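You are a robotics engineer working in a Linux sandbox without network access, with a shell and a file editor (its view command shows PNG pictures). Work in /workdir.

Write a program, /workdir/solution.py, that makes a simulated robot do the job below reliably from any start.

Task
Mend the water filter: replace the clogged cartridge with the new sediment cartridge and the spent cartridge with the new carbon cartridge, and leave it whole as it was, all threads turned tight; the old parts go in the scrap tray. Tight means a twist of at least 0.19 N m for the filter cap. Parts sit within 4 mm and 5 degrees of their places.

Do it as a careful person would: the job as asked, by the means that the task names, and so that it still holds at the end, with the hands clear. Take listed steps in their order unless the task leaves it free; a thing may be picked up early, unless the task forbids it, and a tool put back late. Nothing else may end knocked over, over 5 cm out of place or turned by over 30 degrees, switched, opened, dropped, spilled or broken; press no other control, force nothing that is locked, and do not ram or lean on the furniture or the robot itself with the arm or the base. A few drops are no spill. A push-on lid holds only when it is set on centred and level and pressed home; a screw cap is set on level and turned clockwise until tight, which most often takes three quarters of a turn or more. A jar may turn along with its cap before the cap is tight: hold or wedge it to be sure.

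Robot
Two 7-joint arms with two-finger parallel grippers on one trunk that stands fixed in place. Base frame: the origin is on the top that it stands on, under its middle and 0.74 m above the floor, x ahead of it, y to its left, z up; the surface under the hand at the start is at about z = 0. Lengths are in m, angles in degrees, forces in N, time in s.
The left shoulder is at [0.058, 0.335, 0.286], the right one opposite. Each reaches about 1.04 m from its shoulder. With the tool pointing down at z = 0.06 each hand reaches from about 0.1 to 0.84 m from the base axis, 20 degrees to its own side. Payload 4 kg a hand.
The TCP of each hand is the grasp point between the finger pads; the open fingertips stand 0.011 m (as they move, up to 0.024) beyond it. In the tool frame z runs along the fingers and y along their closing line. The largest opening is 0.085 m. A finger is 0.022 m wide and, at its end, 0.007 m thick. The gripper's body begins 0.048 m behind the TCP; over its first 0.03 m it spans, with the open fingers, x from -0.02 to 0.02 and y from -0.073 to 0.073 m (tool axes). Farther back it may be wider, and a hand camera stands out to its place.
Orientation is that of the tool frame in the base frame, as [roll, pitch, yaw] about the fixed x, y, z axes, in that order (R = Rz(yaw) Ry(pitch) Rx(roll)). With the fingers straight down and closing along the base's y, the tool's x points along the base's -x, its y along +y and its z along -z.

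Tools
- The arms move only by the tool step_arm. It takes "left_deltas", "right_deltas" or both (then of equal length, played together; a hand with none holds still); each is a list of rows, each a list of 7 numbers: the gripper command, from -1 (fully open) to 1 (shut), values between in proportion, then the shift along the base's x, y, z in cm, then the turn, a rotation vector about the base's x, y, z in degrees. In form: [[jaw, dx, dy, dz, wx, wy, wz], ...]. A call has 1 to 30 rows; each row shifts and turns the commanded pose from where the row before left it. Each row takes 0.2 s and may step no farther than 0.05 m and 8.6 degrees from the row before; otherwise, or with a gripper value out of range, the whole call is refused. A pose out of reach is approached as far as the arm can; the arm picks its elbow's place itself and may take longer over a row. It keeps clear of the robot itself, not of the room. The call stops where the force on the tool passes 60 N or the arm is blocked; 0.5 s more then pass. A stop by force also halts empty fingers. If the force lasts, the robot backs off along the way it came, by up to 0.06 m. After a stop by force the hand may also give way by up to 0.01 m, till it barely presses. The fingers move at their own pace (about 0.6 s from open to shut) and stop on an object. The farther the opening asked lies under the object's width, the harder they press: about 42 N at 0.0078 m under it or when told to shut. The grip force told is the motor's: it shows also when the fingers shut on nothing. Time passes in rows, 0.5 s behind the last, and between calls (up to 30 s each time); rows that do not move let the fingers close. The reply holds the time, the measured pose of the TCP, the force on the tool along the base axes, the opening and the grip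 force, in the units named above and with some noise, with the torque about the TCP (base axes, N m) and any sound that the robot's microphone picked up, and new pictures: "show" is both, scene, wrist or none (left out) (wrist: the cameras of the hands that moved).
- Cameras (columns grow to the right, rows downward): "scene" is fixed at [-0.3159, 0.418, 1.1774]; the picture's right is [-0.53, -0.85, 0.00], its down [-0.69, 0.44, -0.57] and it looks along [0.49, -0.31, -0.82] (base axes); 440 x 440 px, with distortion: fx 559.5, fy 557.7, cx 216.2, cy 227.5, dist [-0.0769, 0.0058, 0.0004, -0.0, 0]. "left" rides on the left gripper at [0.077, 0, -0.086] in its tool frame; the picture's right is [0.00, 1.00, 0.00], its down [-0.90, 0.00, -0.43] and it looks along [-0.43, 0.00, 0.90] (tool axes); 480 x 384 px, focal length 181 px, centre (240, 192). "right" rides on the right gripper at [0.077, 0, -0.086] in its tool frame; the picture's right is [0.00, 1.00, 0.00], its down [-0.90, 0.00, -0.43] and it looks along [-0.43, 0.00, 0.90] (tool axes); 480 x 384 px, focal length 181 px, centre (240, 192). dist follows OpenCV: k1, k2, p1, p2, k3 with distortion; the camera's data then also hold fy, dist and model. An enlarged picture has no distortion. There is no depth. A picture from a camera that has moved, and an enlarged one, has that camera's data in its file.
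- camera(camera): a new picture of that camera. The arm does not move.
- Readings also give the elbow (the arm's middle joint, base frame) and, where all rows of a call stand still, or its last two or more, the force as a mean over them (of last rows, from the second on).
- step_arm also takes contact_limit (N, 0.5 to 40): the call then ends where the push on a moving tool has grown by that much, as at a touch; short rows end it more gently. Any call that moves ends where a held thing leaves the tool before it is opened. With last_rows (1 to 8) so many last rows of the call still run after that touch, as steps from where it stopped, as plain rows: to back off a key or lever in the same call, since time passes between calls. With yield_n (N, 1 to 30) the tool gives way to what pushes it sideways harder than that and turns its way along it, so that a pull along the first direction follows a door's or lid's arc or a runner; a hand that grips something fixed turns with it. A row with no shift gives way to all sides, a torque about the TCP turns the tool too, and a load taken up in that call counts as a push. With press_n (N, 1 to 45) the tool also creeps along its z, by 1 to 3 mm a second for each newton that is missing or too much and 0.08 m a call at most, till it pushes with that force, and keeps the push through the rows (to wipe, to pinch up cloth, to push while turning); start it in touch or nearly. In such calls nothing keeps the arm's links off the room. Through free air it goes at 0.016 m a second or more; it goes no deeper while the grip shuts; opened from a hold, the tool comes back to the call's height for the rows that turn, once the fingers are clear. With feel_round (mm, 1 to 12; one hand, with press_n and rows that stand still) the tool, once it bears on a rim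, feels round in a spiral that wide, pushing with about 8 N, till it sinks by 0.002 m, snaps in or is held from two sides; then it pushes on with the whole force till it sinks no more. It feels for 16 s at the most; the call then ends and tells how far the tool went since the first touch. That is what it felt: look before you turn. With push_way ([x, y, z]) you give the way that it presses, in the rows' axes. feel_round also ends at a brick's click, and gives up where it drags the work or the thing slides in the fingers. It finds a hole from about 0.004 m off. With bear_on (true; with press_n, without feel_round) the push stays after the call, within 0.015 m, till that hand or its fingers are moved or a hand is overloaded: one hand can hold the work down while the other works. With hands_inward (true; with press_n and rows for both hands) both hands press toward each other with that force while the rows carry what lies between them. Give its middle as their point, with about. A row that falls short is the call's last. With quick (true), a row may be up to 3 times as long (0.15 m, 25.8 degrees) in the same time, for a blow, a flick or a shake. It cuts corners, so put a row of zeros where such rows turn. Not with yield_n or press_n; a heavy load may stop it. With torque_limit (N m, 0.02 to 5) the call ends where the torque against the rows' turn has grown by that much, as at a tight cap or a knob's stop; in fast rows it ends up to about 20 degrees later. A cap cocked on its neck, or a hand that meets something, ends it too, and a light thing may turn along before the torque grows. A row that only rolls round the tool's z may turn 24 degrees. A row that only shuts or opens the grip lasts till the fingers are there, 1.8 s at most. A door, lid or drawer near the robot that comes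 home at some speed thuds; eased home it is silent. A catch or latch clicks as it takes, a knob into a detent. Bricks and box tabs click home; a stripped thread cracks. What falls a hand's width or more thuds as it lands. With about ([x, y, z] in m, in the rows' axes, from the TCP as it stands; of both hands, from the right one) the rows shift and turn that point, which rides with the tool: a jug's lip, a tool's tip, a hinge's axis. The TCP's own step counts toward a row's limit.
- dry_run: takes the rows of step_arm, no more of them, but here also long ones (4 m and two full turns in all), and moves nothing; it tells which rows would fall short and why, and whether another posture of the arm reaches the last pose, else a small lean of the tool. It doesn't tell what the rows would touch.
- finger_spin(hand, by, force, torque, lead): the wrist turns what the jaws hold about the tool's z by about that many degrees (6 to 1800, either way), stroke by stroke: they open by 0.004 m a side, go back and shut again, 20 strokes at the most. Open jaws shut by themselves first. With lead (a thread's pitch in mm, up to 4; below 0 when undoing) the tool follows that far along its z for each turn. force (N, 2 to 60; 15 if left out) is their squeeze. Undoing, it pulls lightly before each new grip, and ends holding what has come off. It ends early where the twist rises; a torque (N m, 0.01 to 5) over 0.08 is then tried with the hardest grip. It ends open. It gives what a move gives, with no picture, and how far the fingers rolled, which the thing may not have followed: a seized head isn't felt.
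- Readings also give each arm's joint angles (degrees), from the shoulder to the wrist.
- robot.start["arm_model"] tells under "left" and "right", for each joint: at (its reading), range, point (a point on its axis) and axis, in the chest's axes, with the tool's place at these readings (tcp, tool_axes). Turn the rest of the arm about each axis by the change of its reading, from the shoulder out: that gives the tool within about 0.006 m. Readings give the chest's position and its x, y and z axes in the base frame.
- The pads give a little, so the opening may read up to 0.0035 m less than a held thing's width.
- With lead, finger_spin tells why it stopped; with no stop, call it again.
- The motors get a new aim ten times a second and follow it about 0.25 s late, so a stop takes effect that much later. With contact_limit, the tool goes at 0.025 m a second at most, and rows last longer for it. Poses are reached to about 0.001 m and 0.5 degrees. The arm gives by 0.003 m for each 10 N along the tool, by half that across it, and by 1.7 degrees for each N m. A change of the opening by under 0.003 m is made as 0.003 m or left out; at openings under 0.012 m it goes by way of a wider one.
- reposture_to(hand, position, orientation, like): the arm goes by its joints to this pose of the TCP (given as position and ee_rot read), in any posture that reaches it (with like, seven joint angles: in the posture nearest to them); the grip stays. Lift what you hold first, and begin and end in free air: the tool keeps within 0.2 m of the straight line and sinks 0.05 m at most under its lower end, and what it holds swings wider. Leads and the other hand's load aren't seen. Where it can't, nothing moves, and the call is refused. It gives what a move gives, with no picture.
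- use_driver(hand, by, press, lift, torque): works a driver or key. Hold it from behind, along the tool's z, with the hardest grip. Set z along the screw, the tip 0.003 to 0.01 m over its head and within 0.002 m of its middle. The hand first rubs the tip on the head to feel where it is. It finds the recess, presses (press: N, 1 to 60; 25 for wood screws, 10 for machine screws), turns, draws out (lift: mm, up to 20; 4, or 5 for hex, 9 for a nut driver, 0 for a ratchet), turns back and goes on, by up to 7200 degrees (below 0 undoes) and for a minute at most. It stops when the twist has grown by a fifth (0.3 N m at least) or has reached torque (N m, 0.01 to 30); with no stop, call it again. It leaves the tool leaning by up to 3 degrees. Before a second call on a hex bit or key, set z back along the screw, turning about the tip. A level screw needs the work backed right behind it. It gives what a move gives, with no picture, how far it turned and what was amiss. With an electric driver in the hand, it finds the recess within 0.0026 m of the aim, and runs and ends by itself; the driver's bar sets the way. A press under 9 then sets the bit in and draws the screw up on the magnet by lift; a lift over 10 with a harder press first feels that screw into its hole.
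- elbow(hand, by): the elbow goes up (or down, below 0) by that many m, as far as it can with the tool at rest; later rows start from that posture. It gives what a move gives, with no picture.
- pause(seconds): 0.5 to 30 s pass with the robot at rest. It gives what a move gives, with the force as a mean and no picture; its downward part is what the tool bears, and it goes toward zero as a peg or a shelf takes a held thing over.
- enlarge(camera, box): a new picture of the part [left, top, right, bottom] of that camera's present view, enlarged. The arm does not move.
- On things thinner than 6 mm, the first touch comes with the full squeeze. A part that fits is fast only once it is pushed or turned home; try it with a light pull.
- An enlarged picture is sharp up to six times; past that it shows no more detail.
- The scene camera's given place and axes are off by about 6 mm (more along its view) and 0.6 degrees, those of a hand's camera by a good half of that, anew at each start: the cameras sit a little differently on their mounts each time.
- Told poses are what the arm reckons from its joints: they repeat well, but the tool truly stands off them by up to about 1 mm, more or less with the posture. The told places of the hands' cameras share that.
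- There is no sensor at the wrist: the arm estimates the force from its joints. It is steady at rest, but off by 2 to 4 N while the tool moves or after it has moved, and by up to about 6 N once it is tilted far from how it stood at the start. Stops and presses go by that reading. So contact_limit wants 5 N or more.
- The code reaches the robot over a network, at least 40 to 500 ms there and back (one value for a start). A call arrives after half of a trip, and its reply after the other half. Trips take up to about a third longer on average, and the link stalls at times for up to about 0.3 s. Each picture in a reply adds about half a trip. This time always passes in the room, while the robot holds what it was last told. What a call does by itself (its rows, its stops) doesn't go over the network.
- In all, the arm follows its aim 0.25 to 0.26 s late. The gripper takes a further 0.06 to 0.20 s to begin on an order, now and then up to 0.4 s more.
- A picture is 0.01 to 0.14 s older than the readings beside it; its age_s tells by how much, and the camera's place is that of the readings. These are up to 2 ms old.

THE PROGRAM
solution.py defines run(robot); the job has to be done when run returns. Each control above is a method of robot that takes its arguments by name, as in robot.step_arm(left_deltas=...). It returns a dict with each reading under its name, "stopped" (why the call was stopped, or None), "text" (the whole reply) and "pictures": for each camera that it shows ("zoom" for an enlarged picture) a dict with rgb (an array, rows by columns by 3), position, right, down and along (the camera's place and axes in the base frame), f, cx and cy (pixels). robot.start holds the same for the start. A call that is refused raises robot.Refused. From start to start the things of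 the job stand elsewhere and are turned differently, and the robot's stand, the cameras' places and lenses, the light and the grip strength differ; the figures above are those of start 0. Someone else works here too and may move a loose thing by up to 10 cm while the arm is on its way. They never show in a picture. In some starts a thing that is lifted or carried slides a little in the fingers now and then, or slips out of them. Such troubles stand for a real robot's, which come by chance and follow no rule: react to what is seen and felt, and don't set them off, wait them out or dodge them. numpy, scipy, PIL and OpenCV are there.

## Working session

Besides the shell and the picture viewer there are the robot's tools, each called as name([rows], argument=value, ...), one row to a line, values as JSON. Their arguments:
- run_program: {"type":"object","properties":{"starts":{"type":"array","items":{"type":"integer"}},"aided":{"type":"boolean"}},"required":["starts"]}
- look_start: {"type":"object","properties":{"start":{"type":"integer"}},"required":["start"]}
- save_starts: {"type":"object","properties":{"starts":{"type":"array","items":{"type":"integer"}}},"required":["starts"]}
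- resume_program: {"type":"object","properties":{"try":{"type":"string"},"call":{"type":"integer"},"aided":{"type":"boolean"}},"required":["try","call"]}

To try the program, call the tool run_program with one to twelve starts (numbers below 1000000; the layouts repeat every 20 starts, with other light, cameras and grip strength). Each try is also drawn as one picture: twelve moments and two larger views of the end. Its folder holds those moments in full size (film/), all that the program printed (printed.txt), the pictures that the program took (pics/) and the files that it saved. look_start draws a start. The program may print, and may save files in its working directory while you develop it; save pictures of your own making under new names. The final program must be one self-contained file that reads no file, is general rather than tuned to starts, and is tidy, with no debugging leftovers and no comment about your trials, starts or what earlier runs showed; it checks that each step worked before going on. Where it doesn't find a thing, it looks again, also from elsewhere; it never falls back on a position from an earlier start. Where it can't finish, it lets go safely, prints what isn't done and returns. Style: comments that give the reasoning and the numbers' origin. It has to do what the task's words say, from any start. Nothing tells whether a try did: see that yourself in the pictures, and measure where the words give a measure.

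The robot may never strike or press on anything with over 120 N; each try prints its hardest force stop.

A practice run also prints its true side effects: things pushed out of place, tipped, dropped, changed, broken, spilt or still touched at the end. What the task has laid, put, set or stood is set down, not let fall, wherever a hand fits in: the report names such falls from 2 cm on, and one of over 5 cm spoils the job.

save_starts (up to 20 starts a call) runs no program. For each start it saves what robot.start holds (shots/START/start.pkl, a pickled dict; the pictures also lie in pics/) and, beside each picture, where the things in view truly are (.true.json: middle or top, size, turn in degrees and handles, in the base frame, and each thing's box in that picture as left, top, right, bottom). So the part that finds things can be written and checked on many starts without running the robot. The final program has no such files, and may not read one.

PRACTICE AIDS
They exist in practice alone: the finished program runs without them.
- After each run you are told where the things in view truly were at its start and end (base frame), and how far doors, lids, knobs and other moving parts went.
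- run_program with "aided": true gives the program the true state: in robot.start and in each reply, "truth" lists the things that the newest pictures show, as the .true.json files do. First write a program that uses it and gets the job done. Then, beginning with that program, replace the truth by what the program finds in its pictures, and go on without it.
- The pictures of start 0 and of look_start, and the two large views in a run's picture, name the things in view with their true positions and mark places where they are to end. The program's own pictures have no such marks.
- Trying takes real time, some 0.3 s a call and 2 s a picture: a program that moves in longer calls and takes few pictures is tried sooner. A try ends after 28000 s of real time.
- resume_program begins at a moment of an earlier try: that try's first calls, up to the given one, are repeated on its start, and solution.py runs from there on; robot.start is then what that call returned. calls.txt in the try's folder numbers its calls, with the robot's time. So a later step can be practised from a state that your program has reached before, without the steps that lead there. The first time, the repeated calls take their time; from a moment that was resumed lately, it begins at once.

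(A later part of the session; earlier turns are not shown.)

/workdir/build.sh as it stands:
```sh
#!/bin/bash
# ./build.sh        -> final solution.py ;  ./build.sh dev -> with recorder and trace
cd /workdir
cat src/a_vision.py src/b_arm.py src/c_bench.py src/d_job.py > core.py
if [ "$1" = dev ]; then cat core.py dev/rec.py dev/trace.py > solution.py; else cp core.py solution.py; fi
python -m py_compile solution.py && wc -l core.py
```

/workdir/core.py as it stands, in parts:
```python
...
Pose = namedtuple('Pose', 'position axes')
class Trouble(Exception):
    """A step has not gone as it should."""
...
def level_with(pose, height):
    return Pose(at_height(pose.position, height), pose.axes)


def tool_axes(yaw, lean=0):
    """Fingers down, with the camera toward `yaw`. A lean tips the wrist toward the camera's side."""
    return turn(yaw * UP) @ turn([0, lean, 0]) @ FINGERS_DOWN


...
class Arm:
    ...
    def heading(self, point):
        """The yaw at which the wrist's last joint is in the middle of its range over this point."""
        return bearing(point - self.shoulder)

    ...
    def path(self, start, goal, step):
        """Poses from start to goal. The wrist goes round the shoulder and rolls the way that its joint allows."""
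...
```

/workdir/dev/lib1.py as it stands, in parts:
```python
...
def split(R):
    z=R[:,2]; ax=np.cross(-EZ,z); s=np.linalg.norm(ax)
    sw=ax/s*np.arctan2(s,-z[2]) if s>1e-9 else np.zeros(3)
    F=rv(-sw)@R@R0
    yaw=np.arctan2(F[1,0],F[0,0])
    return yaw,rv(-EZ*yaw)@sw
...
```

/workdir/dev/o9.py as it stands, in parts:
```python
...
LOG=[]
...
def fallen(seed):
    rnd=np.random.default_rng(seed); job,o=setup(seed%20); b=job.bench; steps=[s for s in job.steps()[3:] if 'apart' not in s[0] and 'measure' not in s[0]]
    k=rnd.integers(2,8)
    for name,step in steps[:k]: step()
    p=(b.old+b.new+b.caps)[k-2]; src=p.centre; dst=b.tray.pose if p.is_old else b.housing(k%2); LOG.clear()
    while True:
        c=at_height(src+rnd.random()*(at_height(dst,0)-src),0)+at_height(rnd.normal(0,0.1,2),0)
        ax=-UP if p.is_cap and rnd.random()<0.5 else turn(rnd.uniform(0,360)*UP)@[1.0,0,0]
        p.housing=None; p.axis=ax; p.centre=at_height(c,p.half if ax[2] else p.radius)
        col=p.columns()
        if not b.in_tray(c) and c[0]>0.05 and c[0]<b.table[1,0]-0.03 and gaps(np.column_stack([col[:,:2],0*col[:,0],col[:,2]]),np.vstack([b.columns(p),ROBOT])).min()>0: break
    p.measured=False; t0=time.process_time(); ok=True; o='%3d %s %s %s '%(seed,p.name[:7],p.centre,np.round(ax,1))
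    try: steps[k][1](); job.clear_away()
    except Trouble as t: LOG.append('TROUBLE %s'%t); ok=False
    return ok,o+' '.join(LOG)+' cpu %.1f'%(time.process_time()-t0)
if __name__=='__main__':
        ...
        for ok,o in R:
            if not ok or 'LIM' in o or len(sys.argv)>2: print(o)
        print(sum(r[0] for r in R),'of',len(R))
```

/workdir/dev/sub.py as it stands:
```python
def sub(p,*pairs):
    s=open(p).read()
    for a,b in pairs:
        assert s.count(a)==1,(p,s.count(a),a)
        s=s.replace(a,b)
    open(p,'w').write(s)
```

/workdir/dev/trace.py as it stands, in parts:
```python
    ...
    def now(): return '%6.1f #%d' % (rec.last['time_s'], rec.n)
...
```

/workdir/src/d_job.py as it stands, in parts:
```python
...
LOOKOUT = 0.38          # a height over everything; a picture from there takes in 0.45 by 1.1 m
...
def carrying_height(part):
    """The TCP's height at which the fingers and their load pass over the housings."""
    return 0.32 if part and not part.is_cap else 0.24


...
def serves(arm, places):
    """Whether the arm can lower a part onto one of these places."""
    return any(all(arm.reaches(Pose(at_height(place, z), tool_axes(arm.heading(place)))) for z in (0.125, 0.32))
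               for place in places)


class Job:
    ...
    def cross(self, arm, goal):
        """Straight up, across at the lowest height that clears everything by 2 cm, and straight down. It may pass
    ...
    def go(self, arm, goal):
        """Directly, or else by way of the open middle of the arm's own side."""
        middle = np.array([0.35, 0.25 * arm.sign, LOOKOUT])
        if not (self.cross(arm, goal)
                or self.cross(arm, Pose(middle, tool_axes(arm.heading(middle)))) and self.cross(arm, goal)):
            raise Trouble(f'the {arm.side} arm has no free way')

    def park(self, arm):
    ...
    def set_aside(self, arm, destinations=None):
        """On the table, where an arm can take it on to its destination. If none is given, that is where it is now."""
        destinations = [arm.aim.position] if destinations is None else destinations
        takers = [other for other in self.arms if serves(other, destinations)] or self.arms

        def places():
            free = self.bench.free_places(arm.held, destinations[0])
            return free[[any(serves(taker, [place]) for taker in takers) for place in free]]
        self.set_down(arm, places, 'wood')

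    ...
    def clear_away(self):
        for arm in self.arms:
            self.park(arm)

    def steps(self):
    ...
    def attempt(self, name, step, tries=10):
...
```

```bash
cd /workdir && python - <<'EOF'
import sys; sys.path[:0]=['dev']
from sub import sub
sub('src/d_job.py',
("""            return free[[any(serves(taker, [place]) for taker in takers) for place in free]]""",
"""            return free[np.argsort([not any(serves(it, [place]) for it in takers) for place in free], kind='stable')]"""),
("On the table, where an arm can take it on to its destination. If none is given, that is where it is now.",
"On the table, best where an arm can take it on to a destination. If none is given, that is where it is."),
('''        """Directly, or else by way of the open middle of the arm's own side."""
        middle = np.array([0.35, 0.25 * arm.sign, LOOKOUT])
        if not (self.cross(arm, goal)
                or self.cross(arm, Pose(middle, tool_axes(arm.heading(middle)))) and self.cross(arm, goal)):
            raise Trouble(f'the {arm.side} arm has no free way')
''','''        """Directly, or else with 6 cm more room to the wall at its ends and by the open middle of its own side."""
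        middle = np.array([0.35, 0.25 * arm.sign, LOOKOUT])
        first, last = (Pose(pose.position - [0.06, 0, 0], pose.axes) for pose in (arm.aim, goal))
        detours = [level_with(pose, max(pose.position[2], carrying_height(arm.held)))
                   for pose in (first, Pose(middle, tool_axes(arm.heading(middle))), last)]
        while not self.cross(arm, goal):
            if not detours:
                raise Trouble(f'the {arm.side} arm has no free way')
            self.cross(arm, detours.pop(0))
'''))
sub('dev/o9.py',("""    try: steps[k][1](); job.clear_away()
    except Trouble as t: LOG.append('TROUBLE %s'%t); ok=False
""","""    core.print=lambda s:LOG.append('T:'+s.split(': ')[1][:22]); ok=job.attempt(*steps[k],3); job.clear_away()
"""),("if not ok or 'LIM' in o","if not ok or 'LIM' in o or 'T:' in o"))
EOF
./build.sh dev; time python dev/o9.py 240 | cut -c1-170
```

```text
1555 core.py
  2 second  [0.524 0.4   0.029] [-0.9 -0.4  0. ] T:no hand can get at the T:no hand can get at the T:no hand can get at the cpu 0.1
 16 carbon  [0.328 0.271 0.019] [0.4 0.9 0. ] T:no hand can get at the T:no hand can get at the T:no hand can get at the cpu 0.1
 21 spent c [ 0.407 -0.201  0.019] [ 1. -0.  0.] T:no hand can get at the T:no hand can get at the T:no hand can get at the cpu 0.1
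 39 second  [ 0.702 -0.391  0.029] [ 0.1 -1.   0. ] T:no hand can get at the T:no hand can get at the T:no hand can get at the cpu 0.1
 66 second  [0.376 0.104 0.029] [ 1.  -0.2  0. ] T:no hand can get at the T:no hand can get at the T:no hand can get at the cpu 0.1
 81 clogged [ 0.245 -0.212  0.019] [0.8 0.6 0. ] clo:l-69/-15 clo:l100/40 clo:l-20/-50 clo:l-20/-50 clo:l-20/-50 T:the clogged cartridge  clo:l-40/-50 clo:r-40/-50 clo:r0
 85 first c [0.188 0.315 0.029] [0.3 1.  0. ] T:no hand can get at the T:no hand can get at the T:no hand can get at the cpu 0.1
 91 first c [0.21  0.007 0.029] [ 0.8 -0.6  0. ] T:no hand can get at the T:no hand can get at the T:no hand can get at the cpu 0.1
 97 clogged [ 0.327 -0.11   0.019] [1.  0.1 0. ] T:no hand can get at the T:no hand can get at the T:no hand can get at the cpu 0.1
102 sedimen [0.229 0.242 0.019] [ 1. -0.  0.] T:no hand can get at the T:no hand can get at the T:no hand can get at the cpu 0.1
121 spent c [ 0.254 -0.133  0.019] [0.2 1.  0. ] T:no hand can get at the T:no hand can get at the T:no hand can get at the cpu 0.1
125 sedimen [0.179 0.13  0.019] [0.2 1.  0. ] T:no hand can get at the T:no hand can get at the T:no hand can get at the cpu 0.1
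132 second  [0.173 0.063 0.029] [-0.8 -0.6  0. ] T:no hand can get at the T:no hand can get at the T:no hand can get at the cpu 0.1
135 sedimen [0.216 0.09  0.019] [0.2 1.  0. ] T:no hand can get at the T:no hand can get at the T:no hand can get at the cpu 0.1
149 spent c [ 0.285 -0.103  0.019] [-1.   0.2  0. ] T:no hand can get at the T:no hand can get at the T:no hand can get at the cpu 0.1
161 second  [ 0.259 -0.085  0.029] [-0.1 -1.   0. ] T:no hand can get at the T:no hand can get at the T:no hand can get at the cpu 0.1
165 carbon  [0.347 0.254 0.019] [-1.  -0.1  0. ] T:no hand can get at the T:no hand can get at the T:no hand can get at the cpu 0.0
186 clogged [ 0.163 -0.259  0.019] [0.5 0.9 0. ] T:no hand can get at the T:no hand can get at the T:no hand can get at the cpu 0.1
188 sedimen [0.345 0.221 0.019] [-0.2 -1.   0. ] T:no hand can get at the T:no hand can get at the T:no hand can get at the cpu 0.1
191 clogged [ 0.223 -0.173  0.019] [-0.8 -0.6  0. ] T:no hand can get at the T:no hand can get at the T:no hand can get at the cpu 0.1
201 spent c [ 0.198 -0.225  0.019] [ 0.3 -0.9  0. ] spe:l6/-15 spe:l100/40 spe:l-20/-50 spe:l-20/-50 spe:l-20/-50 T:the spent cartridge ca spe:l-40/-50 spe:r-40/-50 spe:r
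205 carbon  [0.415 0.249 0.019] [-0.9  0.5  0. ] T:no hand can get at the T:no hand can get at the T:no hand can get at the cpu 0.1
207 clogged [0.252 0.083 0.019] [ 0.4 -0.9  0. ] T:no hand can get at the T:no hand can get at the T:no hand can get at the cpu 0.1
226 second  [0.534 0.212 0.029] [-1. -0.  0.] T:no hand can get at the T:no hand can get at the T:no hand can get at the cpu 0.1
228 carbon  [0.264 0.103 0.019] [-0. -1.  0.] T:no hand can get at the T:no hand can get at the T:no hand can get at the cpu 0.1
229 carbon  [0.294 0.211 0.019] [ 1.  -0.1  0. ] T:no hand can get at the T:no hand can get at the T:no hand can get at the cpu 0.1
216 of 240
real	4m29.556s
user	8m16.565s
sys	0m24.907s
```

```bash
cd /workdir && cat build.sh && wc -l src/*.py
```

```text
#!/bin/bash
# ./build.sh        -> final solution.py ;  ./build.sh dev -> with recorder and trace
cd /workdir
cat src/a_vision.py src/b_arm.py src/c_bench.py src/d_job.py > core.py
if [ "$1" = dev ]; then cat core.py dev/rec.py dev/trace.py > solution.py; else cp core.py solution.py; fi
python -m py_compile solution.py && wc -l core.py
  489 src/a_vision.py
  252 src/b_arm.py
  180 src/c_bench.py
  634 src/d_job.py
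 1555 total
```

```bash
cd /workdir && cat src/a_vision.py
```

```text
"""Mends the water filter in the order of its leaflet: caps off, old cartridges out, new ones in, caps on.

The parts are all cylinders of known size. Each is found by its colours in a wide picture of a hand camera and then
measured by its edges in an enlarged one. Every step starts from where its part is seen to be, so a step that goes
wrong (a thing moved, slid or slipped) is simply taken again. Lengths are in m, angles in degrees, forces in N.
"""
from collections import namedtuple
from contextlib import suppress
from copy import copy
from functools import cached_property, partial
from itertools import product

import cv2
import numpy as np
from scipy.optimize import least_squares
from scipy.spatial.transform import Rotation

UP = np.array([0.0, 0.0, 1.0])

# Sizes of the product, measured in pictures. Heights are over the table.
CAP_RADIUS, CAP_LENGTH, CAP_BEVEL, CAP_BORE = 0.029, 0.046, 0.003, 0.0257
CARTRIDGE_RADIUS, CARTRIDGE_LENGTH, CARTRIDGE_BEVEL = 0.0195, 0.125, 0.0013
HOLE_RADIUS, END_PIECE = 0.0059, 0.008      # a cartridge's hole, and the length of its coloured ends
BEVEL_STEEPNESS = 4 / 3                     # a bevel's height over its width
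PLATE_HALF, PLATE_TOP, PLATE_AHEAD = np.array([0.064, 0.114]), 0.034, 0.010
HOUSINGS = np.array([[0, 0.058, 0], [0, -0.058, 0]])    # from their common middle
BORE_RADIUS, NECK_RADIUS, NECK_TOP = 0.0222, 0.0237, 0.135
COLLAR_RADIUS, COLLAR_TOP, COLLAR_HALF = 0.029, 0.123, 0.002
SEATED = 0.1005                             # middle of a cartridge on its seat
SEATED_TOP = SEATED + CARTRIDGE_LENGTH / 2
PITCH, THREAD_TURNS = 0.003, 3
CAP_HOME = COLLAR_TOP + CAP_LENGTH / 2      # middle of a cap that is screwed down
CAP_SET_ON = CAP_HOME + PITCH * THREAD_TURNS
TRAY_HALF, TRAY_RIM, TRAY_FLOOR = np.array([0.095, 0.100]), 0.035, 0.004
LEAFLET_HALF, LEAFLET_TOP, LEAFLET_SLOPE = np.array([0.097, 0.210]), 0.265, 1.6

# Colours as (red over green, blue over green, lightness), in logarithms and relative to the table's wood in the
# same picture: that takes out the light and the camera's cast.
COLOURS = {'wood': (0, 0, 0), 'white': (-0.19, 0.33, 0.15), 'grey': (-0.08, 0.27, -0.7), 'black': (-0.13, 0.29, -1.3),
           'blue': (-0.48, 0.72, -0.25), 'red': (0.76, 0.28, -0.35), 'green': (-1.0, -0.07, -0.3),
           'brown': (0.25, -0.17, -0.6), 'olive': (-0.36, 0.14, 0.0), 'coal': (-0.23, 0.4, -0.9)}


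# ---------------------------------------------------------------------------------------------------------- geometry

def unit(vector):
    return vector / np.maximum(np.linalg.norm(vector, axis=-1, keepdims=True), 1e-9)


def dot(a, b):
    return np.sum(a * b, -1, keepdims=True)


def turn(vector):
    """The rotation matrix of a rotation vector."""
    return Rotation.from_rotvec(vector, degrees=True).as_matrix()


def swing(start, end):
    """The shortest rotation vector that turns one unit vector into another."""
    axis = np.cross(start, end)
    return unit(axis) * np.degrees(np.arctan2(np.linalg.norm(axis), start @ end))


def bearing(vector):
    return np.degrees(np.arctan2(vector[1], vector[0]))


def wrapped(angle):
    return (angle + 180) % 360 - 180


def at_height(point, z):
    return np.array([point[0], point[1], z])


def apart(a, b):
    """Distance as seen from above."""
    return np.linalg.norm(np.asarray(a)[..., :2] - np.asarray(b)[..., :2], axis=-1)


def grid(*ranges):
    """All combinations of the values, one to a row."""
    return np.stack(np.meshgrid(*ranges, indexing='ij'), -1).reshape(-1, len(ranges)).astype(float)


def span(half, step):
    """Values from -half to half, zero among them."""
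    return np.linspace(-half, half, 2 * max(1, round(half / step)) + 1)


def offsets(*ranges):
    """Like grid, but the smallest come first."""
    steps = grid(*ranges)
    return steps[np.argsort(np.abs(steps).sum(1))]


def border(half, z):
    """Points round a level rectangle, about 2 cm apart."""
    return np.vstack([grid(span(half[0], 0.02), [-half[1], half[1]], [z]),
                      grid([-half[0], half[0]], span(half[1], 0.02), [z])])


def arc(centre, axis, first, radius, angles):
    """Points and tangents on circles; the angles are in radians from the direction `first`."""
    spoke = np.cos(angles) * first + np.sin(angles) * np.cross(axis, first)
    points = centre + radius * spoke
    return points, np.broadcast_to(np.cross(axis, spoke), points.shape)


def ring(centre, axis, radius, count):
    first = unit(np.cross(axis, [0.36, 0.48, 0.8]))      # any direction that is not a part's axis
    return arc(centre, axis, first, radius, np.linspace(0, 2 * np.pi, count, endpoint=False)[:, None])


def joined(curves):
    return tuple(np.concatenate(column, axis=-2) for column in zip(*curves))


def silhouette(eye, centre, axis, radius, half, count, bevels=(0, 0)):
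    """Points and tangents round the outline that cylinders show to the eye. The bevels are those of top and foot."""
    height = dot(eye - centre, axis)
    across = eye - centre - height * axis
    off_axis = np.linalg.norm(across, axis=-1, keepdims=True)
    end_on = off_axis < radius
    graze = np.where(end_on, np.pi / 2, np.arccos(radius / np.maximum(off_axis, radius)))
    share = np.linspace(-0.92, 0.92, count)[:, None]
    curves = []
    for end, bevel in zip((1, -1), bevels):
        # Where the end face shows, its far rim is the outline, otherwise its near rim.
        face_seen = end * height > half
        middle = centre + end * (half - BEVEL_STEEPNESS * bevel) * axis
        angles = np.where(face_seen, np.pi + share * (np.pi - graze), share * graze)
        points, tangents = arc(middle, axis, unit(across), radius, angles)
        spokes = (points - middle) / radius
        bevel_seen = dot(BEVEL_STEEPNESS * spokes + end * axis, eye - points) > 0
        curves.append((points + (bevel_seen != face_seen) * bevel * (BEVEL_STEEPNESS * end * axis - spokes), tangents))
    for side in (1, -1):
        points = arc(centre + share[::2] * half * axis, axis, unit(across), radius, side * graze)[0]
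        curves.append((points, np.broadcast_to(axis, points.shape)))
    points, tangents = joined(curves)
    # Seen end-on, the whole outline is the rim of the nearer end.
    rim = np.sign(height) * (half - BEVEL_STEEPNESS * np.where(height > 0, *bevels))
    return points + end_on * (rim - dot(points - centre, axis)) * axis, tangents


def gaps(spheres, columns):
    """How far each sphere (x, y, z, radius) is from the nearest upright column (x, y, radius, foot, top)."""
    beside = apart(spheres[:, None], columns) - columns[:, 2]
    above = spheres[:, None, 2] - columns[:, 4]
    return np.hypot(np.maximum(beside, 0), np.maximum(above, 0)).min(1) - spheres[:, 3]


# ---------------------------------------------------------------------------------------------------------- pictures

class View:
    """One picture of a hand camera, with the place that it was taken from."""

    def __init__(self, picture, mount, opening):
        self.picture = picture
        self.rgb = cv2.GaussianBlur(picture['rgb'].astype(np.float32), (0, 0), 0.8)
        self.middle = np.array([picture['cx'], picture['cy']]) - 0.5     # pixels are counted by their middles
        self.told_axes = np.array([picture[key] for key in ('right', 'down', 'along')]).T
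        # `mount` is the camera's own shift and turn from the place that is told.
        self.eye = picture['position'] + self.told_axes @ mount[:3]
        self.axes = self.told_axes @ turn(mount[3:])
        rows, columns = np.indices(self.rgb.shape[:2])
        right, down = (columns - self.middle[0]) / picture['f'], (rows - self.middle[1]) / picture['f']
        # The fingertips are 0.125 m off and show from a slope of 0.18 down, the palm from 0.71; 8 mm for the mount.
        self.past_hand = (down < 0.1) | (down < 0.64) & (np.abs(right) < (opening / 2 - 0.008) / 0.125)
        self.clear = self.past_hand.astype(np.uint8)

    def project(self, points):
        local = (points - self.eye) @ self.axes
        return local[..., :2] / np.maximum(local[..., 2:], 0.01) * self.picture['f'] + self.middle

    def pixel_size(self, points):
        return max((points.reshape(-1, 3).mean(0) - self.eye) @ self.axes[:, 2], 0.01) / self.picture['f']

    def cover(self, columns, margin):
        """From now on, what these columns (x, y, radius, foot, top) hide counts as out of sight."""
        self.clear = self.past_hand.astype(np.uint8)
        columns = np.minimum(columns, [np.inf] * 4 + [self.eye[2] - 0.03])     # nothing higher is in the picture
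        spokes = ring(np.zeros(3), UP, 1, 16)[0] * (columns[:, None, 2:3] + margin)
        rims = np.hstack([columns[:, None, [0, 1, end]] + spokes for end in (3, 4)])
        for rim in np.round(self.project(rims)).astype(np.int32):
            cv2.fillConvexPoly(self.clear, cv2.convexHull(rim), 0)

    def sample(self, image, pixels):
        """The image's values at these pixels, and 1 where they are in sight."""
        height, width = self.clear.shape
        columns, rows = np.moveaxis(np.round(pixels).astype(int), -1, 0)
        inside = (columns >= 0) & (columns < width) & (rows >= 0) & (rows < height)
        index = np.clip(rows, 0, height - 1), np.clip(columns, 0, width - 1)
        return image[index], self.clear[index] * inside

    @cached_property
    def tints(self):
        """Every pixel's colour in the terms of COLOURS."""
        red, green, blue = np.moveaxis(self.rgb + 1, -1, 0)
        # Wide limits round the hue of the wood, which fills much of any wide picture.
        woody = (red > 1.15 * green) & (red < 1.65 * green) & (red > 1.5 * blue) & (red < 4 * blue) & (red > 50)
        wood = np.median(self.rgb[woody] if woody.any() else self.rgb.reshape(-1, 3), axis=0)
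        red, green, blue = np.moveaxis(np.log((self.rgb + 8) / (wood + 8)), -1, 0)   # 8 calms the grain in the dark
        return np.stack([red - green, blue - green, (red + green + blue) / 3], -1)

    @cached_property
    def labels(self):
        """Every pixel's nearest colour. Shadows change the lightness, so it counts less than the hue."""
        misses = (self.tints[..., None, :] - np.array(list(COLOURS.values()))) * [1, 1, 0.3]
        return np.sum(misses ** 2, -1).argmin(-1)

    def share(self, colours, points):
        """For each set of points: the share of those in sight that has one of the colours, and the share in sight."""
        labels, seen = self.sample(self.labels, self.project(points))
        hits = np.array([name in colours for name in COLOURS])[labels] * seen
        return hits.sum(-1) / np.maximum(seen.sum(-1), 1), seen.mean(-1)

    def contrast(self, inner, outer):
        """Likewise the share of pairs of points that differ in colour. The wood's grain makes up to 0.12."""
        (inner, seen), (outer, also_seen) = (self.sample(self.tints, self.project(it)) for it in (inner, outer))
        seen = seen & also_seen
        hits = (np.linalg.norm((outer - inner) * [1, 1, 0.6], axis=-1) > 0.15) * seen
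        return hits.sum(-1) / np.maximum(seen.sum(-1), 1), seen.mean(-1)

    def normals(self, points, tangents):
        return unit(self.project(points + 1e-4 * tangents) - self.project(points))[..., ::-1] * [1, -1]

    def sharpest(self, points, tangents):
        """Which of these outlines have the clearest change across them, judged over three widths."""
        pixels, normals, best = self.project(points), self.normals(points, tangents), set()
        for width in (0.0005, 0.0012, 0.0025):
            step = normals * max(1.5, width / self.pixel_size(points))
            inner, inner_seen = self.sample(self.rgb, pixels - step)
            outer, outer_seen = self.sample(self.rgb, pixels + step)
            change = np.linalg.norm(outer - inner, axis=-1) / (np.linalg.norm(outer + inner, axis=-1) / 2 + 20)
            # Strong edges count no more than fair ones, and a hidden point as a faint one.
            best.add(np.where(inner_seen & outer_seen, np.tanh(change / 0.12), 0.25).mean(-1).argmax())
        return best

    def edges(self, points, tangents, reach):
        """The sharpest edge within reach of each point: its pixel, its normal and a weight (0 if hidden or faint)."""
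        pixels, normals = self.project(points), self.normals(points, tangents)
        steps = span(max(2.0, reach / self.pixel_size(points)) + 1.5, 0.5)
        line = (pixels[:, None] + steps[:, None] * normals[:, None]).astype(np.float32)
        profile = cv2.remap(self.rgb, line[..., 0], line[..., 1], cv2.INTER_LINEAR, borderMode=cv2.BORDER_REPLICATE)
        slope = np.linalg.norm(profile[:, 4:] - profile[:, :-4], axis=-1)
        peak = slope[:, 1:-1].argmax(1) + 1
        before, best, after = (slope[np.arange(len(peak)), peak + shift] for shift in (-1, 0, 1))
        between = np.clip((before - after) / 2 / np.minimum(before - 2 * best + after, -1e-6), -1, 1)
        found = pixels + (steps[peak + 2] + between * (steps[1] - steps[0]))[:, None] * normals
        # The grain alone makes slopes of up to about 3 grey levels.
        return found, normals, np.clip((best - 3) / 8, 0, 1) * self.sample(self.rgb, pixels)[1]

    def fit(self, outline, centres, axes, shift, tilt=0.0):
        """Lays outline(eye, centre, axis) on the picture's edges. It starts from the first of the given poses and
        from the likeliest ones, and may be off them by about `shift` (along x, y and z) and `tilt`.

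        Returns the share of the outline in sight that has an edge right under it, the centre and the axis."""
        centres, axes = np.broadcast_arrays(centres, axes)
        spread = np.array([*shift, tilt, tilt, tilt])
        size = self.pixel_size(centres)
        noise = max(0.0002 / size, 0.6)     # in pixels: the sizes are known to 0.2 mm, an edge to 0.6 pixels
        # Points that crowd within 1.5 mm, as on a side that is seen end-on, would outweigh the others.
        pixels = self.project(outline(self.eye, centres[0], axes[0])[0])
        along = np.cumsum(np.linalg.norm(np.diff(pixels, axis=0, prepend=0), axis=1)) * size
        kept = np.unique(along // 0.0015, return_index=True)[1]

        def curve(centre, axis):
            return [values[..., kept, :] for values in outline(self.eye, centre, axis)]

        def settle(start):
            def pose(numbers):
                return centres[start] + (numbers * spread)[:3], turn((numbers * spread)[3:]) @ axes[start]

            def misses(numbers):
                return dot(self.project(curve(*pose(numbers))[0]) - found, normals)[:, 0] / noise

            numbers = np.zeros(6)
            for reach in (0.002, 0.0012, 0.0007, 0.0004):
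                found, normals, weights = self.edges(*curve(*pose(numbers)), reach)
                # An edge far off the outline belongs to something else; arcsinh lets it count less.
                numbers = least_squares(lambda x: np.append(weights * np.arcsinh(misses(x)), x), numbers, max_nfev=8).x
            points, tangents = curve(*pose(numbers))
            found, normals, weights = self.edges(points, tangents, max(0.0012, 4 * size))
            seen = max(self.sample(self.rgb, self.project(points))[1].sum(), len(points) / 3)
            return np.sum((np.abs(misses(numbers)) < 2.5) & (weights > 0.2)) / seen, *pose(numbers)

        starts = {0} | self.sharpest(*curve(centres[:, None], axes[:, None]))
        return max(map(settle, sorted(starts)), key=lambda result: result[0])


# ------------------------------------------------------------------------------------------------------------ things

class Part:
    """A cap or a cartridge. Its axis points to its top, which is a cap's closed end."""

    def __init__(self, name, colours, is_old=False):
        self.name, self.colours, self.is_old = name, colours, is_old
        self.is_cap = name.endswith('cap')
        self.radius = CAP_RADIUS if self.is_cap else CARTRIDGE_RADIUS
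        self.half = (CAP_LENGTH if self.is_cap else CARTRIDGE_LENGTH) / 2
        self.centre, self.axis = None, UP
        self.housing = None     # the number of the housing that it is in or on
        self.lost = True        # then its place is only where it was last
        self.measured = False   # whether its edges have been seen in its place, and not just its colours

    @property
    def upright(self):
        return self.axis[2] > 0.7

    @property
    def lying(self):
        return abs(self.axis[2]) < 0.7

    def doubt(self):
        """It has been touched amiss. If it is loose, it may rest otherwise now."""
        self.measured = self.housing is not None

    def axis_in(self, axes):
        """Its axis in the frame of a hand that holds it. A cartridge's ends are alike; the nearer is its top."""
        axis = unit(self.axis @ axes * [1, 0, 1])
        return axis if self.is_cap or axis[2] < 0 else -axis

    def nearby(self, reach, step, rise=0.0):
        """Its own pose and poses round it, as (centres, axes)."""
        steps = offsets(span(reach, step), span(reach, step), span(rise, 0.004) if rise > 0.002 else [0],
                        span(12, 3) if self.lying else [0])
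        return self.centre + steps[:, :3], turn(steps[:, 3:] * UP) @ self.axis

    def surround(self, margin):
        """Points round it; of a cartridge in a housing only round the end that stands out."""
        ends = (self.half, -self.half if self.is_cap or self.housing is None else self.half - END_PIECE)
        return np.vstack([ring(self.centre + end * self.axis, self.axis, self.radius + margin, 12)[0] for end in ends])

    def outline(self, eye, centre, axis):
        """Points and tangents along the edges that it shows at about its present pose."""
        curves = []
        if self.is_cap or self.housing is None:
            bevels = (CAP_BEVEL, 0) if self.is_cap else (CARTRIDGE_BEVEL, CARTRIDGE_BEVEL)
            curves.append(silhouette(eye, centre, axis, self.radius, self.half, 21, bevels))
        # An end that faces the eye by a slope of 0.1 or more shows a ring within it and a band round it.
        height = self.axis @ (eye - self.centre)
        if abs(height) - self.half > 0.1 * np.linalg.norm(eye - self.centre):
            if not self.is_cap:
                inner, band, bevel = HOLE_RADIUS, END_PIECE, CARTRIDGE_BEVEL
            elif height > 0:
                inner, band, bevel = CAP_RADIUS - CAP_BEVEL, BEVEL_STEEPNESS * CAP_BEVEL, CAP_BEVEL
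            else:
                inner, band, bevel = CAP_BORE, 0, 0
            axis = np.sign(height) * axis
            middle = centre + (self.half - band / 2) * axis
            curves += [ring(centre + self.half * axis, axis, inner, 32),
                       silhouette(eye, middle, axis, self.radius, band / 2, 15, (bevel, 0))]
        return joined(curves)

    def fit(self, view, reach, rise=0.0003):
        """Its pose by its edges, as (quality, centre, axis). Its height is known to about `rise`."""
        return view.fit(self.outline, *self.nearby(reach, 0.002, rise), (0.002, 0.002, rise), 2 if self.lying else 0)

    def settle(self, centre, axis):
        """Takes over a measured pose. What it rests on gives its height and its tilt better than a picture does."""
        self.centre, self.lost, self.measured = at_height(centre, self.centre[2]), False, True
        self.axis = unit(at_height(axis, 0)) if self.lying else np.sign(axis[2]) * UP

    def open_upward(self, view):
        """A cap's closed end is lighter in its middle than at its rim; its open end is far darker there."""
        top = self.centre + self.half * UP
        middle, rim = (np.median(view.sample(view.rgb, view.project(ring(top, UP, radius, 24)[0]))[0][:, 2])
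                       for radius in (CAP_RADIUS / 2, (CAP_RADIUS + CAP_BORE) / 2))
        return middle < 0.75 * rim

    def likeness(self, view, centres, axes, margin=0.005):
        """How well each pose has the part's colours within its outline and a change of colour across it: up to 1,
        and nan where too little of it is in sight."""
        def outline(wider, longer):
            return silhouette(view.eye, centres[..., None, :], axes[..., None, :],
                              self.radius + wider, self.half + longer, 9)[0]
        inside = outline(-margin, -margin - END_PIECE * ('brown' in self.colours))      # those ends look like wood
        core = outline(-self.radius / 2, -self.half / 2)
        coloured, seen = view.share(self.colours, np.concatenate([core, inside], -2))
        edged, seen_across = view.contrast(inside, outline(margin, margin))
        return np.where((seen > 0.55) & (seen_across > 0.4), coloured * edged, np.nan)

    def search(self, view, centres, axes):
        """The best of these poses by its colours, improved nearby: (likeness, centre, axis)."""
        centres, axes = np.broadcast_arrays(centres, axes)
        spine = centres[:, None] + self.half * np.array([[0.6], [0], [-0.6]]) * axes[:, None]
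        likely = view.share(self.colours, spine)[0] > 0.5
        if not likely.any():
            return 0, centres[0], axes[0]
        centres, axes = centres[likely], axes[likely]
        best = np.nan_to_num(self.likeness(view, centres, axes, 0.006)).argmax()
        steps = grid(span(0.008, 0.002), span(0.008, 0.002), [0] if axes[best, 2] > 0.99 else span(9, 3))
        centres, axes = centres[best] + steps * [1, 1, 0], turn(steps * UP) @ axes[best]
        best = np.nan_to_num(self.likeness(view, centres, axes, 0.002)).argmax()
        return np.nan_to_num(self.likeness(view, centres[best], axes[best])), centres[best], axes[best]

    def columns(self):
        """The room that it takes, slice by slice."""
        count = 3 if self.is_cap else 7
        rise = self.half / count * abs(self.axis[2]) + self.radius * np.linalg.norm(self.axis[:2])
        middles = self.centre + np.outer(np.linspace(-1, 1, count) * self.half * (1 - 1 / count), self.axis)
        return np.array([[x, y, self.radius, z - rise, z + rise] for x, y, z in middles])


def mouth_outline(eye, foot, axis):
    """The edges at the top of an open housing."""
    return joined([ring(foot + NECK_TOP * axis, axis, BORE_RADIUS, 32),
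                   ring(foot + NECK_TOP * axis, axis, NECK_RADIUS, 32),
                   silhouette(eye, foot + (COLLAR_TOP - COLLAR_HALF) * axis, axis, COLLAR_RADIUS, COLLAR_HALF, 17)])


class Fixture:
    """The filter, the tray or the leaflet: something that stands on the table at a pose (x, y, yaw).

    `shape` is the room that it takes, as columns. `inside` are points that show its colours, `outside` points
    beside it that do not. `turns` are the yaws at which it is looked for at first."""

    def __init__(self, name, colours, shape, inside, outside, turns):
        self.name, self.colours, self.shape, self.turns = name, colours, shape, turns
        self.inside, self.outside = inside, outside
        self.pose, self.lost = None, True

    def placed(self, points, poses=None):
        """Its own points in the base frame, for its present pose or for each of the given ones."""
        poses = self.pose if poses is None else poses
        return points @ np.swapaxes(turn(poses * UP), -1, -2) + (poses * [1, 1, 0])[..., None, :]

    def within(self, points, half, ahead=0.0):
        """Whether points lie over a rectangle whose middle is `ahead` of its origin."""
        if self.lost:
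            return np.zeros(points.shape[:-1], bool)
        own = (points - at_height(self.pose, 0)) @ turn(self.pose * UP)
        return np.all(np.abs(own[..., :2] - [ahead, 0]) < half, -1)

    def likeness(self, view, poses):
        inside, seen = view.share(self.colours, self.placed(self.inside, poses))
        outside, seen_outside = view.share(self.colours, self.placed(self.outside, poses))
        return np.where((seen > 0.6) & (seen_outside > 0.6), inside - outside, np.nan)

    def search(self, view, poses):
        """The best of these poses by its colours, improved nearby: (likeness, pose)."""
        likely = view.share(self.colours, self.placed(self.inside[::5], poses))[0] > 0.5
        if not likely.any():
            return 0, poses[0]
        pose = poses[likely][np.nan_to_num(self.likeness(view, poses[likely])).argmax()]
        poses = pose + grid(span(0.024, 0.003), span(0.024, 0.003), span(8, 2))
        scores = np.nan_to_num(self.likeness(view, poses))
        return scores.max(), poses[scores >= scores.max() - 0.02].mean(0)

    def columns(self):
        return np.column_stack([self.placed(self.shape[:, :3] * [1, 1, 0])[:, :2], self.shape[:, 2:]])


def slab(half, top):
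    """Columns that fill a rectangle."""
    return grid(span(half[0] - 0.01, 0.02), span(half[1] - 0.01, 0.02), [0.014], [0], [top])


def make_filter():
    """Its origin lies between the housings; x points to the tap and y to the inlet."""
    ahead = np.array([PLATE_AHEAD, 0, 0])
    housings = grid([0], HOUSINGS[:, 1], [COLLAR_RADIUS], [0], [NECK_TOP])
    tap = grid([0.056, 0.075, 0.095, 0.112], [0], [0.012], [0], [0.115])
    inlet = [[PLATE_AHEAD, 0.125, 0.012, 0, 0.025]]
    shape = np.vstack([slab(PLATE_HALF, PLATE_TOP) + [*ahead, 0, 0], housings, tap, inlet])
    return Fixture('filter', ('white', 'blue'), shape, border(PLATE_HALF - 0.008, PLATE_TOP) + ahead,
                   border(PLATE_HALF + 0.016, PLATE_TOP / 2) + ahead, range(-90, 90, 10))


def make_tray():
    rim = np.array([[x, y, 0.008, 0, TRAY_RIM] for x, y, _ in border(TRAY_HALF - 0.003, 0)])
    return Fixture('tray', ('red',), rim, border(TRAY_HALF - 0.010, TRAY_RIM), border(TRAY_HALF + 0.016, TRAY_RIM / 2),
                   range(-40, 50, 10))


def make_leaflet():
    """It faces along its own -x and leans back from its foot."""
    def face(depths, ys):
        return np.array([[depth - LEAFLET_HALF[0], y, max(0, depth) * LEAFLET_SLOPE] for depth, y in grid(depths, ys)])
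    shape = slab(LEAFLET_HALF, 0)
    shape[:, 4] = np.minimum((shape[:, 0] + LEAFLET_HALF[0] + 0.01) * LEAFLET_SLOPE, LEAFLET_TOP)
    depths, width = np.linspace(0.01, 0.09, 8), LEAFLET_HALF[1]
    inside = np.vstack([face([0.01], span(width - 0.01, 0.02)), face(depths, [0.01 - width, width - 0.01])])
    outside = np.vstack([face([-0.012], span(width, 0.02)), face(depths, [-0.015 - width, width + 0.015])])
    return Fixture('leaflet', ('white',), shape, inside, outside, range(-60, 70, 10))
```

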